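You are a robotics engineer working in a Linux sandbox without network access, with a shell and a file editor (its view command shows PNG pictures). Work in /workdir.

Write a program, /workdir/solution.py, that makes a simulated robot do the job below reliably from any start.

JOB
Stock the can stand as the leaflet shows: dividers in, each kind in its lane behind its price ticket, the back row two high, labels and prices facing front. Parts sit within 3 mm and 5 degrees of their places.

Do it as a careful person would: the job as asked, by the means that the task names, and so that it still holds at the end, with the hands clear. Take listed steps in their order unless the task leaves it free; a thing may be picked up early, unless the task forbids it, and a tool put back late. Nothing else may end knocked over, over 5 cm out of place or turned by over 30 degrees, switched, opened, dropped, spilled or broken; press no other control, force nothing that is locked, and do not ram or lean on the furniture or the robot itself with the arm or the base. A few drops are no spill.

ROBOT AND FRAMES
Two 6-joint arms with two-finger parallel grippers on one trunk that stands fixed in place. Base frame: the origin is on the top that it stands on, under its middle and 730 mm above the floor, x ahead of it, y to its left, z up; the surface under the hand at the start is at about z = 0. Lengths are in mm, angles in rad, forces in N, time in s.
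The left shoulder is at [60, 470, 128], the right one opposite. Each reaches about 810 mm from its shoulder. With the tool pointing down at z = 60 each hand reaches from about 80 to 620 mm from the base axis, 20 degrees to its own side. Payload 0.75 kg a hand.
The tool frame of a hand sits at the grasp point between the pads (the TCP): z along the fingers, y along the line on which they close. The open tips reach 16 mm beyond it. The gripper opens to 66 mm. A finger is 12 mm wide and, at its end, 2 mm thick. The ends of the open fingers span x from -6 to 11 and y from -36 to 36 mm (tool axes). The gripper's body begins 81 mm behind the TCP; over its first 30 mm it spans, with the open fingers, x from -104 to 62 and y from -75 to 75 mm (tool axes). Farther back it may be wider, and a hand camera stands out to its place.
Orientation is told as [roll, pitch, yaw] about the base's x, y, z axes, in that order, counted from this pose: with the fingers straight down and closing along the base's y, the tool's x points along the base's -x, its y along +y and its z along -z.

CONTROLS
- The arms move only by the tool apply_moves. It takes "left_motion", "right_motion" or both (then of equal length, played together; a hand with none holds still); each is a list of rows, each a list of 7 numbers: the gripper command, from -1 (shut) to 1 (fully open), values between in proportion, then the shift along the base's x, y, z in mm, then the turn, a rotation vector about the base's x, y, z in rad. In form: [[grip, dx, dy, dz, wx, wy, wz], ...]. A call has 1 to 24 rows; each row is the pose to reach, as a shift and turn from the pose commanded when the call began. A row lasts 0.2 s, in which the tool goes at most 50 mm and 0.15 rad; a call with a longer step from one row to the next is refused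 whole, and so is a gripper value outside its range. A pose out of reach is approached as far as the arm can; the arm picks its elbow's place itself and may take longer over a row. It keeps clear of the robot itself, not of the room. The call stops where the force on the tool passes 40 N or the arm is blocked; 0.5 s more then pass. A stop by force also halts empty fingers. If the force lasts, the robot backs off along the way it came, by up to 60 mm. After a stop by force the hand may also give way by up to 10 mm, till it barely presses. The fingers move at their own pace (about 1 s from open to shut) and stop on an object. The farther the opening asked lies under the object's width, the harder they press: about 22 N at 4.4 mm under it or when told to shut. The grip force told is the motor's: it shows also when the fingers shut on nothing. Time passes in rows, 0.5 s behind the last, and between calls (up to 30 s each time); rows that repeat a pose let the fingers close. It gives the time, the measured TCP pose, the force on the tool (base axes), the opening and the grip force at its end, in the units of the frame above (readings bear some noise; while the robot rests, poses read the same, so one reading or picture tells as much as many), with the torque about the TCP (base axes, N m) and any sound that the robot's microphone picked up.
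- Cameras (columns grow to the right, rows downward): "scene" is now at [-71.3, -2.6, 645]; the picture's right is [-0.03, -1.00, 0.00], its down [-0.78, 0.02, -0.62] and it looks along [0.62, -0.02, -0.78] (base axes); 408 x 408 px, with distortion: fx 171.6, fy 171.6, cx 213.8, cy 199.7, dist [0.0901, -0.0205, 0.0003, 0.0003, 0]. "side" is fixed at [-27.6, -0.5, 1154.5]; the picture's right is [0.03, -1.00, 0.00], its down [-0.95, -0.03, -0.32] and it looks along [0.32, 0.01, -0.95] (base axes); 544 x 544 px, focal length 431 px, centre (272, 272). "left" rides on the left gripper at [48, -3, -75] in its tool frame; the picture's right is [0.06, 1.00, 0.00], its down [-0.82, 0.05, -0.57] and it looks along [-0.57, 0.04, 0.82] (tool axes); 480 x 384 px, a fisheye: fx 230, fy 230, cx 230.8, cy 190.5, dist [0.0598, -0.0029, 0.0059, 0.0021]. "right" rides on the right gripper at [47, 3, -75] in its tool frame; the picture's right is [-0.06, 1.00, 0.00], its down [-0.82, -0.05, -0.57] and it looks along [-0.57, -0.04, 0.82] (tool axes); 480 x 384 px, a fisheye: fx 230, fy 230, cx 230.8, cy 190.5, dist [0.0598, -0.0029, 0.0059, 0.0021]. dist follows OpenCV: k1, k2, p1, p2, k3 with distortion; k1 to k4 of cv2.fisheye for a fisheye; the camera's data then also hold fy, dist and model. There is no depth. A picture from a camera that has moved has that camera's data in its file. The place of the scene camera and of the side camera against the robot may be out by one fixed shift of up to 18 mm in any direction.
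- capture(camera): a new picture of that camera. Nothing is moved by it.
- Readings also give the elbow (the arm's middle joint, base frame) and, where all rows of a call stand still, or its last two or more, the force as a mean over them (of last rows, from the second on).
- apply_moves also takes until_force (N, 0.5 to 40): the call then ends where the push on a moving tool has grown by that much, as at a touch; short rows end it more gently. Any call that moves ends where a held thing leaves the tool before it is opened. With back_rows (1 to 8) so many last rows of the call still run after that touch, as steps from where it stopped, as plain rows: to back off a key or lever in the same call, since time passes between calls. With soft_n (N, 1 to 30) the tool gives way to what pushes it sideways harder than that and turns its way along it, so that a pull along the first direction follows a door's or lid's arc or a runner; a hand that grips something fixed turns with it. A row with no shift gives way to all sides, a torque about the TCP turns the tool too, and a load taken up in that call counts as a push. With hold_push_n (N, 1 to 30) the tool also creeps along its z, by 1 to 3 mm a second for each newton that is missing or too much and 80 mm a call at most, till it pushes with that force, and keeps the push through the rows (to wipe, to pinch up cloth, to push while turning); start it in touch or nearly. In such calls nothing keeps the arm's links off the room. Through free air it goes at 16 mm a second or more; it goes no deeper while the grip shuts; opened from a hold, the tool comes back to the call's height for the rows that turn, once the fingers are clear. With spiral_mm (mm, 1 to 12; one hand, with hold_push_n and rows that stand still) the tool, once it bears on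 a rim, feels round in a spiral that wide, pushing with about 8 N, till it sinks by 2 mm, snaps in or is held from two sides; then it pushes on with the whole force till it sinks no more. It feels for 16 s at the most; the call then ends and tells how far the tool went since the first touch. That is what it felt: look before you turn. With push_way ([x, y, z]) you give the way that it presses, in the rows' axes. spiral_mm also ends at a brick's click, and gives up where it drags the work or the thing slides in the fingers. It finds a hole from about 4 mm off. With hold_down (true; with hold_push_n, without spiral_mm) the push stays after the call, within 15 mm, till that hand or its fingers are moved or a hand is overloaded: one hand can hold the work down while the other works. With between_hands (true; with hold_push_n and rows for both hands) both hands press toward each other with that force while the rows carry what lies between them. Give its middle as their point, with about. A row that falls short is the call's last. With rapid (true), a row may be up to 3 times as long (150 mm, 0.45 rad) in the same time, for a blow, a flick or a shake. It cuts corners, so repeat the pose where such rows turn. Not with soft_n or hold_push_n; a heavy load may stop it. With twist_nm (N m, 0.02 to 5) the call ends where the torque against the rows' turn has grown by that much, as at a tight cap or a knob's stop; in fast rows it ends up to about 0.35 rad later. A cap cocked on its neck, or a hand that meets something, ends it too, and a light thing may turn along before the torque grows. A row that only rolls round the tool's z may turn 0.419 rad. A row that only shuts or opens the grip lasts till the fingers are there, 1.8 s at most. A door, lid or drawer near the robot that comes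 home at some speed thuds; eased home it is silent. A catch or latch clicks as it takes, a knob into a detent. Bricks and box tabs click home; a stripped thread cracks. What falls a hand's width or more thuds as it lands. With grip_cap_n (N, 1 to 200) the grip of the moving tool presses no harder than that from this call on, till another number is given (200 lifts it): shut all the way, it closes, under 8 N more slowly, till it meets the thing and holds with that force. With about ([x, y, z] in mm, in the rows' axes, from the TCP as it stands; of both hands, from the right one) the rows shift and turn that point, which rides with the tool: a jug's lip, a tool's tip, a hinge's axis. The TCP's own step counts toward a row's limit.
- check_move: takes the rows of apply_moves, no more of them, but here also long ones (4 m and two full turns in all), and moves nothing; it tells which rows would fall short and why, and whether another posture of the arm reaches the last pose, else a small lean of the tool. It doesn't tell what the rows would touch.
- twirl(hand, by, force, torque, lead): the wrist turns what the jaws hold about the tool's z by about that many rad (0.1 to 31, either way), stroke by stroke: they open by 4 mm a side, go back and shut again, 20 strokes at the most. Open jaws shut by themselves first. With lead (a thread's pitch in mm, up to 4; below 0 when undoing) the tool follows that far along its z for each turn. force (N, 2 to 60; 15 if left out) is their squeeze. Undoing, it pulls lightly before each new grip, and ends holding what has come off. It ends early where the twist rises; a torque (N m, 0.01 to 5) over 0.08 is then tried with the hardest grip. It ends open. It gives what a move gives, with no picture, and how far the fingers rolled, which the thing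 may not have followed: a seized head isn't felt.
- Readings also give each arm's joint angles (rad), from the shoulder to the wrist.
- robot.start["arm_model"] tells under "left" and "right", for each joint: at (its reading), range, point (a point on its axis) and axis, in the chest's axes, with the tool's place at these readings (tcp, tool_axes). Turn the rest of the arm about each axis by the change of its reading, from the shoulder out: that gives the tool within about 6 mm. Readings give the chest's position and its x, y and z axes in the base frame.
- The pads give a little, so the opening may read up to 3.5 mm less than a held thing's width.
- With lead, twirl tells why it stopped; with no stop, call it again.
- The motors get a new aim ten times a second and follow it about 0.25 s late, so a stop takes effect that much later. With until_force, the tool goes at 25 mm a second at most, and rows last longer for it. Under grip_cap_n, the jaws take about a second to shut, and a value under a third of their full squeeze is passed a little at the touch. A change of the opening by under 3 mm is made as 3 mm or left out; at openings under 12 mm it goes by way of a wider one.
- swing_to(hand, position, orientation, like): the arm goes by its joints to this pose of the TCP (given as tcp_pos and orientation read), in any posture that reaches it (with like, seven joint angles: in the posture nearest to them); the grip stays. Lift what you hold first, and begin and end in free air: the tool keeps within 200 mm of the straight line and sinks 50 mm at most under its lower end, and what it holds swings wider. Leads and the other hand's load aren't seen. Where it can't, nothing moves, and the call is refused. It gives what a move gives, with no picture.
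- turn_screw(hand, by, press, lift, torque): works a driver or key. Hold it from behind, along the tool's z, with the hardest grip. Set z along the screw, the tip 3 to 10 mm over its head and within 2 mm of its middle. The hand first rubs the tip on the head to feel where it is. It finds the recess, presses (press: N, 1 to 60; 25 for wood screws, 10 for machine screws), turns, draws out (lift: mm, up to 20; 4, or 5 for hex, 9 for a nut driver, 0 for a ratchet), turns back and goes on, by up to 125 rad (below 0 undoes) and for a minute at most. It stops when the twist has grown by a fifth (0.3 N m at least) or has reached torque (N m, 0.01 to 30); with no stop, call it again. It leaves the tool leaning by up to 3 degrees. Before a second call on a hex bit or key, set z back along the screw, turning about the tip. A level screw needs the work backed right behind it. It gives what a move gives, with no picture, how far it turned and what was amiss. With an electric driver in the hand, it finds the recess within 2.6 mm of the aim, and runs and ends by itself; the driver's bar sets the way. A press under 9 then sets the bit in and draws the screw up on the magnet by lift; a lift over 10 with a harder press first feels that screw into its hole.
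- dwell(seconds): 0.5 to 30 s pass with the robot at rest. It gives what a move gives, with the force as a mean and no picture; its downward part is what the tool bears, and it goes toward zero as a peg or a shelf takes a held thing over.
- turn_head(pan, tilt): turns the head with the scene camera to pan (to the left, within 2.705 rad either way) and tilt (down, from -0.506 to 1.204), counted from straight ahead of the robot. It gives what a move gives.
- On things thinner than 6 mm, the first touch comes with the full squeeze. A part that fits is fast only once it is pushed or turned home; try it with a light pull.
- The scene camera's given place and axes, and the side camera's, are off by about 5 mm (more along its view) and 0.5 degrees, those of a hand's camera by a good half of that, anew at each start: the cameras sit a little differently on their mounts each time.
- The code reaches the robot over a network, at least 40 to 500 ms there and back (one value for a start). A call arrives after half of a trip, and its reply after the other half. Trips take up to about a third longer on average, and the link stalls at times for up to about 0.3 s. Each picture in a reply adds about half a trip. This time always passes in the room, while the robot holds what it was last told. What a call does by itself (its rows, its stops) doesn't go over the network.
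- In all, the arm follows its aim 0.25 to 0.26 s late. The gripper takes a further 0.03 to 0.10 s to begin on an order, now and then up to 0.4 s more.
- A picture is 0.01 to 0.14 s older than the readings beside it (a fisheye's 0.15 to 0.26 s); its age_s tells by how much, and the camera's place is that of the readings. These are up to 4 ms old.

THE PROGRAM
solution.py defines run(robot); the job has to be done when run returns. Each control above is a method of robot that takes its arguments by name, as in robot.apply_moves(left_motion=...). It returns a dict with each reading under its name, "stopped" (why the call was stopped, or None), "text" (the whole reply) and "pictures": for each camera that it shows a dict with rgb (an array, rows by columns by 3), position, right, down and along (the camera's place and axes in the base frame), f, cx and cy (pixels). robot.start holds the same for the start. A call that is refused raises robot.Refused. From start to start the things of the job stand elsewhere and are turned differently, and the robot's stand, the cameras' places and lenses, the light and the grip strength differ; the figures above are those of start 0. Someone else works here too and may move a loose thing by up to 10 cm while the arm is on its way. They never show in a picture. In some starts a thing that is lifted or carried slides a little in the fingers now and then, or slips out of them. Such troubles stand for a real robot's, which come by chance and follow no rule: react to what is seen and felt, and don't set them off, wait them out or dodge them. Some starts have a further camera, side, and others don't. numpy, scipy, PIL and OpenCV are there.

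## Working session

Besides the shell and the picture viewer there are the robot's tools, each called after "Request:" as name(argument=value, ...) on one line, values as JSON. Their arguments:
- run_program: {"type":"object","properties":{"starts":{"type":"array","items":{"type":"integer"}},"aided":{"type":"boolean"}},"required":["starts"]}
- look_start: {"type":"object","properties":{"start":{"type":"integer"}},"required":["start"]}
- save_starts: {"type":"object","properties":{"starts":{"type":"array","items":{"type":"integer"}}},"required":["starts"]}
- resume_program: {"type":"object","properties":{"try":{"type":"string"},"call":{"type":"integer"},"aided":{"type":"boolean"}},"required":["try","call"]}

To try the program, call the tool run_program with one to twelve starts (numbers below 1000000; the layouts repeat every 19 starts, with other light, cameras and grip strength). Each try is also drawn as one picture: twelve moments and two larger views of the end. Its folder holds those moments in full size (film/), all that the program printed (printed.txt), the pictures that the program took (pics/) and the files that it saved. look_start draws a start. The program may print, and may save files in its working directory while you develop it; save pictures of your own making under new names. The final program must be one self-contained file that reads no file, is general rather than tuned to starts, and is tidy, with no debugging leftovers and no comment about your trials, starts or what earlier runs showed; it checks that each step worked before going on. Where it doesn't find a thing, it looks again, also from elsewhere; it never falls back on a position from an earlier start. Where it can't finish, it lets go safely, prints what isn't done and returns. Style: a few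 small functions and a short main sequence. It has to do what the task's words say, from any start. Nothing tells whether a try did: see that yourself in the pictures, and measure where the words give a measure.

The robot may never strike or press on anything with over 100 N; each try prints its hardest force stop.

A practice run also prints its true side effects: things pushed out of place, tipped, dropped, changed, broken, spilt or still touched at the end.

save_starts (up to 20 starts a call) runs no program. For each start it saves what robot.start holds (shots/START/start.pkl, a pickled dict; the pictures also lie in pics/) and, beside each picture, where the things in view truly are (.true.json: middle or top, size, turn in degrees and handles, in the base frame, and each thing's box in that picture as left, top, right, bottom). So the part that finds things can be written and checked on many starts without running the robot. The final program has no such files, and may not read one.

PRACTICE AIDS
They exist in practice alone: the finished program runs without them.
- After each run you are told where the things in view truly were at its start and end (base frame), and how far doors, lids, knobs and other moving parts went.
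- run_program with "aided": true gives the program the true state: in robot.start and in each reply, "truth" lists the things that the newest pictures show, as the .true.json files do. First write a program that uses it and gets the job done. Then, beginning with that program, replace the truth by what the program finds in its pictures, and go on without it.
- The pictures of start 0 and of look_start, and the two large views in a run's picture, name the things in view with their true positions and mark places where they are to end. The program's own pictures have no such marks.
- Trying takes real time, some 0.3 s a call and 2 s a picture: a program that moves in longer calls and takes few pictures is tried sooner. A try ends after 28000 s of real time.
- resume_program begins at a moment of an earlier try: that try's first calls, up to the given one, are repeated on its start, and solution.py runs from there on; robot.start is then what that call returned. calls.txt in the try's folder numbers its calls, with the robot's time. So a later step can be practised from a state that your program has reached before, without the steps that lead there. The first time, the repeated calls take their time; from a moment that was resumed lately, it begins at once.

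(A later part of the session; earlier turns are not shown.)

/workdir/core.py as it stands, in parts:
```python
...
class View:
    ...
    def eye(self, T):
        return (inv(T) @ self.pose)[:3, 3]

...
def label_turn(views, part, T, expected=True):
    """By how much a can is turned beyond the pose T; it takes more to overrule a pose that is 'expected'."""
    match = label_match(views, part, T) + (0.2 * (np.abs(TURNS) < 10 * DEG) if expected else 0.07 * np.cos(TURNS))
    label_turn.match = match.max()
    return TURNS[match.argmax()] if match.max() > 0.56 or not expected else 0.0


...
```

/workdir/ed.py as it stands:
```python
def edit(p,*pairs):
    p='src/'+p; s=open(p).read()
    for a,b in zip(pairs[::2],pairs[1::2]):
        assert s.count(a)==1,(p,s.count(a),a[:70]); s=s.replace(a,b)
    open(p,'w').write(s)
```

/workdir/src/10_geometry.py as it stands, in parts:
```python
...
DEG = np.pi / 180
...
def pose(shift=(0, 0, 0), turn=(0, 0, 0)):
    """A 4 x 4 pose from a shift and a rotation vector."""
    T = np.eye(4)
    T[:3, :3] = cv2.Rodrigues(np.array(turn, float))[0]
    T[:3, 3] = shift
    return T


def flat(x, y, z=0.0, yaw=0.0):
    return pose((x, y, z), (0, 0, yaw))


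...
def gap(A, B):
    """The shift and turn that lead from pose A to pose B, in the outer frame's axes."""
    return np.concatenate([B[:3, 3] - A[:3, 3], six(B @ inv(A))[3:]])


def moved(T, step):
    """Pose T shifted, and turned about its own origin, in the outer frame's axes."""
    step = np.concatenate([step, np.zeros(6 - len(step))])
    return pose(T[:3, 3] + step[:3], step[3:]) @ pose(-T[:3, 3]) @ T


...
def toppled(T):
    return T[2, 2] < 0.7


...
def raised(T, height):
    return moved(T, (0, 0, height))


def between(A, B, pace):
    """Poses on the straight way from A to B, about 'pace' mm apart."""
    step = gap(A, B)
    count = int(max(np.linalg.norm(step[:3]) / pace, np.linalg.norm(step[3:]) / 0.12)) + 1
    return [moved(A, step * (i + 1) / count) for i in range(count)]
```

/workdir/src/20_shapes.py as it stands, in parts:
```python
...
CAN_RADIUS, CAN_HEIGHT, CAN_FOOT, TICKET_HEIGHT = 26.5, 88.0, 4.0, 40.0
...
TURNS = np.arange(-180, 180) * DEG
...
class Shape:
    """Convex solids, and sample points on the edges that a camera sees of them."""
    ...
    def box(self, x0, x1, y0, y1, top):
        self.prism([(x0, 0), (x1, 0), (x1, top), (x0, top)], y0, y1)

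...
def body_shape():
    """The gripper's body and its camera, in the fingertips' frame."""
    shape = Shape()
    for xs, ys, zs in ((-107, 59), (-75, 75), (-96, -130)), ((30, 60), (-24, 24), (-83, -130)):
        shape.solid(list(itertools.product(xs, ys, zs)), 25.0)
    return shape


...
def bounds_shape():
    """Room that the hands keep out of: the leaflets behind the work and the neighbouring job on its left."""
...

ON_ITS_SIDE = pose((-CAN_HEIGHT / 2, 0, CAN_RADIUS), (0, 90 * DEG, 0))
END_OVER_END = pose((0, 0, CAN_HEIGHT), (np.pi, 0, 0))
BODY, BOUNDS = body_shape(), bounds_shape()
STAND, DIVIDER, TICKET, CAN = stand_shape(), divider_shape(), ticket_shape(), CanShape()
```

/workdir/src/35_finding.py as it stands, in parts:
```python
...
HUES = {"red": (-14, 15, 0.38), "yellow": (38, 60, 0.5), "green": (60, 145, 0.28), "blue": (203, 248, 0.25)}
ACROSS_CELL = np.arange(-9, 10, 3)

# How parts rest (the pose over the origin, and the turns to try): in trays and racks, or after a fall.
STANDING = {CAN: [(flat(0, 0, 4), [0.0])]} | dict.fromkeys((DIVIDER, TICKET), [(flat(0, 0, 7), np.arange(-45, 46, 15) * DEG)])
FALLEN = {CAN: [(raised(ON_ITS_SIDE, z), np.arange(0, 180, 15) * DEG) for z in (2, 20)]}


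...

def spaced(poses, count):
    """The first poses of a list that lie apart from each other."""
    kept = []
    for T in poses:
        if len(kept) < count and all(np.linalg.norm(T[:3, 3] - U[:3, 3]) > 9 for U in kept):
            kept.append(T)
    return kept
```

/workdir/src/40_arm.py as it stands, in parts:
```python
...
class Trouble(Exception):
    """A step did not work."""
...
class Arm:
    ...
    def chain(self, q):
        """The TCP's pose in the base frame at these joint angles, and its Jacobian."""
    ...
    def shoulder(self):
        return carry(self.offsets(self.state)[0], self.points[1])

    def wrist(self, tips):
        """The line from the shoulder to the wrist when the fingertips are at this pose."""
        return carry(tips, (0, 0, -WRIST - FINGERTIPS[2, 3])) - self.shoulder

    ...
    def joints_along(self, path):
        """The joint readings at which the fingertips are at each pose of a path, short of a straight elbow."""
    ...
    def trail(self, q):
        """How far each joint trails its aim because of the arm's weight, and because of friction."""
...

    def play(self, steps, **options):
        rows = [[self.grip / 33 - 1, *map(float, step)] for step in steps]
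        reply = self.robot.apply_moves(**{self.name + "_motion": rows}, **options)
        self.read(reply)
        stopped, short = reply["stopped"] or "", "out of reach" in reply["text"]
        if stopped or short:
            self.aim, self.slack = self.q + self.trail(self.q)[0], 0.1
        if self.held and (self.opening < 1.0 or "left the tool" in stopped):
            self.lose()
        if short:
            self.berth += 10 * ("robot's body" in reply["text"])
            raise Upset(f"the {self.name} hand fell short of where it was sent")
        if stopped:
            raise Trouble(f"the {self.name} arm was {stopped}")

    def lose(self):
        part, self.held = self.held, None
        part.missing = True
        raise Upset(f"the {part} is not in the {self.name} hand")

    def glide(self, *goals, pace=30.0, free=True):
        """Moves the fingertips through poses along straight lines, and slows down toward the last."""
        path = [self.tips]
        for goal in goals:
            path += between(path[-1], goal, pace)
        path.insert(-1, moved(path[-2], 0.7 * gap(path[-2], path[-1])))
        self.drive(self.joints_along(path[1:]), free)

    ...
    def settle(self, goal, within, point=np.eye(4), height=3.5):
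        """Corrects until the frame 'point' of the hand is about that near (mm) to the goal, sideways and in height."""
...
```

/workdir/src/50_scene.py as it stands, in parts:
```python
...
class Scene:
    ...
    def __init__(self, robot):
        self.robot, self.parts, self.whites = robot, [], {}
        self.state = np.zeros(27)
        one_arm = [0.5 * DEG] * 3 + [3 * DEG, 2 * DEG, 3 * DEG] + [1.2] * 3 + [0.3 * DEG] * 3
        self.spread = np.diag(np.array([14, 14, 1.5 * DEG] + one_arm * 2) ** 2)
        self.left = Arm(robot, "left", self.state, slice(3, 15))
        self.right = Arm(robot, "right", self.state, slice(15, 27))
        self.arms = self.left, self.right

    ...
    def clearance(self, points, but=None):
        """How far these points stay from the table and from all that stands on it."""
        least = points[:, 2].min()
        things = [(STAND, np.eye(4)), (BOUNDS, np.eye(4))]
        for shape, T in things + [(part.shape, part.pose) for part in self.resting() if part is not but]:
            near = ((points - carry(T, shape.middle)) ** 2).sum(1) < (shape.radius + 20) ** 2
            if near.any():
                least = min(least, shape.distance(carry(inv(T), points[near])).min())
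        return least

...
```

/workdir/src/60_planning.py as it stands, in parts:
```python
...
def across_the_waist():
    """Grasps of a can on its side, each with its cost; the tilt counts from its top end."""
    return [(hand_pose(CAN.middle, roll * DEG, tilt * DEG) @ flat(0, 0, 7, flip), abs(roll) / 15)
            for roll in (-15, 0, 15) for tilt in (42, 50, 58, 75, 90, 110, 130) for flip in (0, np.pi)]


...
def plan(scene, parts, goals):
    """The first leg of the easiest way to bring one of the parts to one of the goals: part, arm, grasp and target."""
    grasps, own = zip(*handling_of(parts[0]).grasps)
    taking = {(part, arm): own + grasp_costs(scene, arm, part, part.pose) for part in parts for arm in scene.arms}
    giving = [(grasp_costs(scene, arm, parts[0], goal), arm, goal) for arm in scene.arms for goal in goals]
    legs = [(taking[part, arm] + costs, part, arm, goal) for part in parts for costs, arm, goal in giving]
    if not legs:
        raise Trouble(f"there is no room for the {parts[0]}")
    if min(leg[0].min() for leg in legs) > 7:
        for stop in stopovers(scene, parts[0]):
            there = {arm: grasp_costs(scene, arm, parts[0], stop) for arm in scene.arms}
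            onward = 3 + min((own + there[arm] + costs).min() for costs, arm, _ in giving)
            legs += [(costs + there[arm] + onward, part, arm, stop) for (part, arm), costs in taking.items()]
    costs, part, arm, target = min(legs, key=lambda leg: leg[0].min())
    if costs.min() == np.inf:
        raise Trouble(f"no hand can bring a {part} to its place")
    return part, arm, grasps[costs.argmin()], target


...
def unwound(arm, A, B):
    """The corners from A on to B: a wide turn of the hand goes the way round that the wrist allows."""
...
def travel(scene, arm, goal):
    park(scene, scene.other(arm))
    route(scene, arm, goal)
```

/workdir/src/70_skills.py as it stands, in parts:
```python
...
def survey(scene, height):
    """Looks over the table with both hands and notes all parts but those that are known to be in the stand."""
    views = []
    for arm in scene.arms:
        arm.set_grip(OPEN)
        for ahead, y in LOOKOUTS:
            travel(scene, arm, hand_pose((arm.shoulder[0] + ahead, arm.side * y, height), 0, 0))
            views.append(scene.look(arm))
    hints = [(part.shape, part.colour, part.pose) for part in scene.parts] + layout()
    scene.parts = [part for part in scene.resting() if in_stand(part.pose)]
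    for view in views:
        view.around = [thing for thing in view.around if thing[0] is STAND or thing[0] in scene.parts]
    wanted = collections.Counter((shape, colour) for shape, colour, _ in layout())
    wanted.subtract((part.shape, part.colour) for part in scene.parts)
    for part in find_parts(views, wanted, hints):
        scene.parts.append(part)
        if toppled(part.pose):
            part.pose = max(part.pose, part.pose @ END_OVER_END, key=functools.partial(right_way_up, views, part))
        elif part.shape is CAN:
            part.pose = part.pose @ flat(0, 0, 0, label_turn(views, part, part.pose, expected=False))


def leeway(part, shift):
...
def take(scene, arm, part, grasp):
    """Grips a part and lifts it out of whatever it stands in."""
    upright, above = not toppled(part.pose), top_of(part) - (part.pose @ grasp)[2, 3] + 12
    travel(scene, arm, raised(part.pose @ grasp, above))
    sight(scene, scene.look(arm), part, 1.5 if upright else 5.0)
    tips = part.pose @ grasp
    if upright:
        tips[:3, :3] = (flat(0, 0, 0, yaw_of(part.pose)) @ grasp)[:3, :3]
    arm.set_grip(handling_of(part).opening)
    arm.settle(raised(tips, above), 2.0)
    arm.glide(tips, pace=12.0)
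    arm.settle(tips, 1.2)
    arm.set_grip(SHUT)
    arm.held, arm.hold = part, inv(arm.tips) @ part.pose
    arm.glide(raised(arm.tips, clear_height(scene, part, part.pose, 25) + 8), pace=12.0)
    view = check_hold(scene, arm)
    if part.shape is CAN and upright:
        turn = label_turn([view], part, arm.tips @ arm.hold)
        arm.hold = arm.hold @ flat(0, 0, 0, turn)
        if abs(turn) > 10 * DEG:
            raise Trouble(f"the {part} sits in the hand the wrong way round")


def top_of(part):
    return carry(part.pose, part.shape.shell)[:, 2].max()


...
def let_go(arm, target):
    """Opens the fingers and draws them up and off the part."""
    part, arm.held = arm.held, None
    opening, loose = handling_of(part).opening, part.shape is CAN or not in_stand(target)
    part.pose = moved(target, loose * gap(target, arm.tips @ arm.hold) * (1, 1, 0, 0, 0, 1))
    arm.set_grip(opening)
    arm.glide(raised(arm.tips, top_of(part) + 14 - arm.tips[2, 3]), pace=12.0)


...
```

```bash
cd /workdir && python3 - <<'E'
from ed import edit
edit('10_geometry.py','''    return T[2, 2] < 0.7
''','''    return T[2, 2] < 0.9
''','''def between(A, B, pace):''','''def drawn_up(tips, height):
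    """The hand raised in the plane of its fingers, so that they pass the sides of what is between them."""
    way = (0, 0, 1) - tips[2, 1] * tips[:3, 1]
    return moved(tips, way / way[2] * height)


def between(A, B, pace):''')
edit('20_shapes.py','''ON_ITS_SIDE = pose((-CAN_HEIGHT / 2, 0, CAN_RADIUS), (0, 90 * DEG, 0))
''','''def holder_shape(length, width, height, wall=None):
    """A rack or, with walls of that thickness, a tray."""
    shape, x, y = Shape(), length / 2, width / 2
    shape.box(-x, x, -y, y, wall or height)
    for side in (-1, 1) if wall else ():
        shape.box(side * (x - wall), side * x, -y, y, height)
        shape.box(-x, x, side * (y - wall), side * y, height)
    return shape


def leaning(slope):
    """The pose of a can on its side whose middle is over the origin and whose lower end is on the table."""
    height = CAN_HEIGHT / 2 * abs(np.sin(slope)) + CAN_RADIUS * np.cos(slope)
    return pose((0, 0, height), (0, 90 * DEG - slope, 0)) @ pose((0, 0, -CAN_HEIGHT / 2))


ON_ITS_SIDE = leaning(0.0)
''','''BODY, BOUNDS = body_shape(), bounds_shape()
''','''BODY, BOUNDS = body_shape(), bounds_shape()
TRAY, DIVIDER_RACK, TICKET_RACK = holder_shape(244, 160, 35, 3.5), holder_shape(82, 92, 24), holder_shape(156, 63, 20)
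''')
edit('35_finding.py','''FALLEN = {CAN: [(raised(ON_ITS_SIDE, z), np.arange(0, 180, 15) * DEG) for z in (2, 20)]}
''','''FALLEN = {CAN: [(raised(ON_ITS_SIDE, z), TURNS[:180:15]) for z in (2, 20)]
          + [(raised(leaning(slope * DEG), 2), TURNS[::15]) for slope in (18, 33, 48)]}
''','''def spaced(poses, count):''','''def find_holders(parts):
    """The trays and racks, told by the parts that stand in them in rows of the right extent."""
    holders = []
    for holder, shape, side, extent in HOLDERS:
        spots = [part.pose[:2, 3] for part in parts if part.shape is shape and side * part.pose[1, 3] >= 0]
        middle, size, angle = cv2.minAreaRect(np.float32(spots).reshape(-1, 2))
        if np.abs(np.sort(size)[::-1] - extent).max() < 12:
            holders.append((holder, flat(*middle, 0, (angle + 90 * (size[1] > size[0])) * DEG)))
    return holders


def spaced(poses, count):''','''ACROSS_CELL = np.arange(-9, 10, 3)
''','''ACROSS_CELL = np.arange(-9, 10, 3)
HOLDERS = (TRAY, CAN, 1, (166, 83)), (TRAY, CAN, -1, (166, 83)), (DIVIDER_RACK, DIVIDER, 0, (56, 0)), (TICKET_RACK, TICKET, 0, (120, 0))
''')
edit('40_arm.py','''    def lose(self):''','''    def clear_of_body(self, q):
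        """Whether the robot finds that the arm does not meet its own body at these joint angles."""
        step = gap(self.chain(self.aim)[0], self.chain(q + self.trail(q)[0])[0])
        return "no clear posture" not in self.robot.check_move(**self.rows([step]))["text"]

    def lose(self):''','''        rows = [[self.grip / 33 - 1, *map(float, step)] for step in steps]
        reply = self.robot.apply_moves(**{self.name + "_motion": rows}, **options)
''','''        reply = self.robot.apply_moves(**self.rows(steps))
''','''    def play(self, steps, **options):
''','''    def rows(self, steps):
        return {self.name + "_motion": [[self.grip / 33 - 1, *map(float, step)] for step in steps]}

    def play(self, steps):
''')
edit('50_scene.py','''        self.robot, self.parts, self.whites = robot, [], {}
''','''        self.robot, self.parts, self.holders, self.whites = robot, [], [], {}
''','''        things = [(STAND, np.eye(4)), (BOUNDS, np.eye(4))]
''','''        things = [(STAND, np.eye(4)), (BOUNDS, np.eye(4))] + self.holders
''')
edit('60_planning.py','''@ flat(0, 0, 7, flip), abs(roll) / 15)
            for roll in (-15, 0, 15) for tilt in (42, 50, 58, 75, 90, 110, 130) for flip in (0, np.pi)]''','''@ flat(0, 0, 6.5, flip), abs(roll) / 15)
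            for roll in (-33, -24, -12, 0, 12, 24, 33) for tilt in (35, 42, 50, 58, 75, 90, 110, 130) for flip in (0, np.pi)]''',
'''    if min(leg[0].min() for leg in legs) > 7:
''','''    if min(leg[0].min() for leg in legs) > 7 or toppled(parts[0].pose):
''','''    costs, part, arm, target = min(legs, key=lambda leg: leg[0].min())
    if costs.min() == np.inf:
        raise Trouble(f"no hand can bring a {part} to its place")
    return part, arm, grasps[costs.argmin()], target
''','''    return easiest(legs, grasps)


def easiest(legs, grasps):
    """The cheapest of the legs and grasps; the steep hand poses that a fallen can needs are put to the robot first."""
    costs = np.array([leg[0] for leg in legs])
    while costs.min() < np.inf:
        row, column = np.unravel_index(costs.argmin(), costs.shape)
        (_, part, arm, target), grasp = legs[row], grasps[column]
        if toppled(part.pose) and not reaches(arm, part.pose @ grasp):
            costs[[leg[2] is arm for leg in legs], column] = np.inf
        elif toppled(part.pose) and not reaches(arm, target @ grasp):
            costs[row, column] = np.inf
        else:
            return part, arm, grasp, target
    raise Trouble(f"no hand can bring a {legs[0][1]} to its place")


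def reaches(arm, tips):
    """Whether the arm keeps clear of the robot at a pose, with some room to spare toward its shoulder."""
    inward = -arm.wrist(tips) * (1, 1, 0)
    tips = moved(tips, 8 * inward / np.linalg.norm(inward))
    return arm.clear_of_body(arm.joints_along(unwound(arm, arm.tips, tips))[-1])
''')
edit('70_skills.py','''            part.pose = part.pose @ flat(0, 0, 0, label_turn(views, part, part.pose, expected=False))
''','''            part.pose = part.pose @ flat(0, 0, 0, label_turn(views, part, part.pose, expected=False))
    scene.holders = scene.holders or find_holders(scene.parts)
''','''    travel(scene, arm, raised(part.pose @ grasp, above))
''','''    travel(scene, arm, drawn_up(part.pose @ grasp, above))
''','''    arm.settle(raised(tips, above), 2.0)
''','''    arm.settle(drawn_up(tips, above), 2.0)
''','''    arm.glide(raised(arm.tips, top_of(part) + 14 - arm.tips[2, 3]), pace=12.0)
''','''    arm.glide(drawn_up(arm.tips, top_of(part) + 14 - arm.tips[2, 3]), pace=12.0)
''')
E
grep -n "play(" src/*.py; ./build.sh; cat t81.py; cat surv.py
```

```text
src/40_arm.py:135:            self.play([gap(poses[first], T) for T in poses[first + 1:first + 25]])
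src/40_arm.py:140:    def play(self, steps):
# offline: surveys with fallen cans
from surv import *
import time
for run,call in ('026_start7',642),('026_start0',434),('026_start0',930):
    L=load('runs/'+run); R=[r for r in L['views'] if 'mount' in r and r['call']>call][:16]; V=views_of(R); t=time.time()
    wanted=collections.Counter((s,c) for s,c,_ in layout()); wanted.subtract((a[1],a[0][0]) for a in V[0].around[1:])
    print(run,call,{(k[0].name,k[1]):n for k,n in wanted.items() if n})
    for p in find_parts(V,wanted,layout()):
        o=''
        if toppled(p.pose): o='up %.2f vs %.2f axis'%(right_way_up(V,p,p.pose),right_way_up(V,p,p.pose@END_OVER_END))+str(p.pose[:3,2].round(2)*100)
        print('  ',p,'%.2f'%p.score,carry(p.pose,CAN.middle),o)
    print('  %.0f s'%(time.time()-t))
from load import *
import re
def surveys(run):
    """[(call, views, base)] of all surveys of a run"""
    L=load('runs/'+run); txt=open(f'runs/{run}/dev.txt').read()
    calls=sorted({int(c) for c in re.findall(r'\[(\d+) \d+s\]  found',txt)}); R=[r for r in L['views'] if 'mount' in r]
    return L,[(c,[r for r in R if r['call']<=c][-16:]) for c in calls]
def views_of(recs,keep_stand=True):
    V=[view(r) for r in recs]
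    for v in V: v.around=[a for a in v.around if a[0] is STAND or (keep_stand and in_stand(a[2]))]
    return V
```

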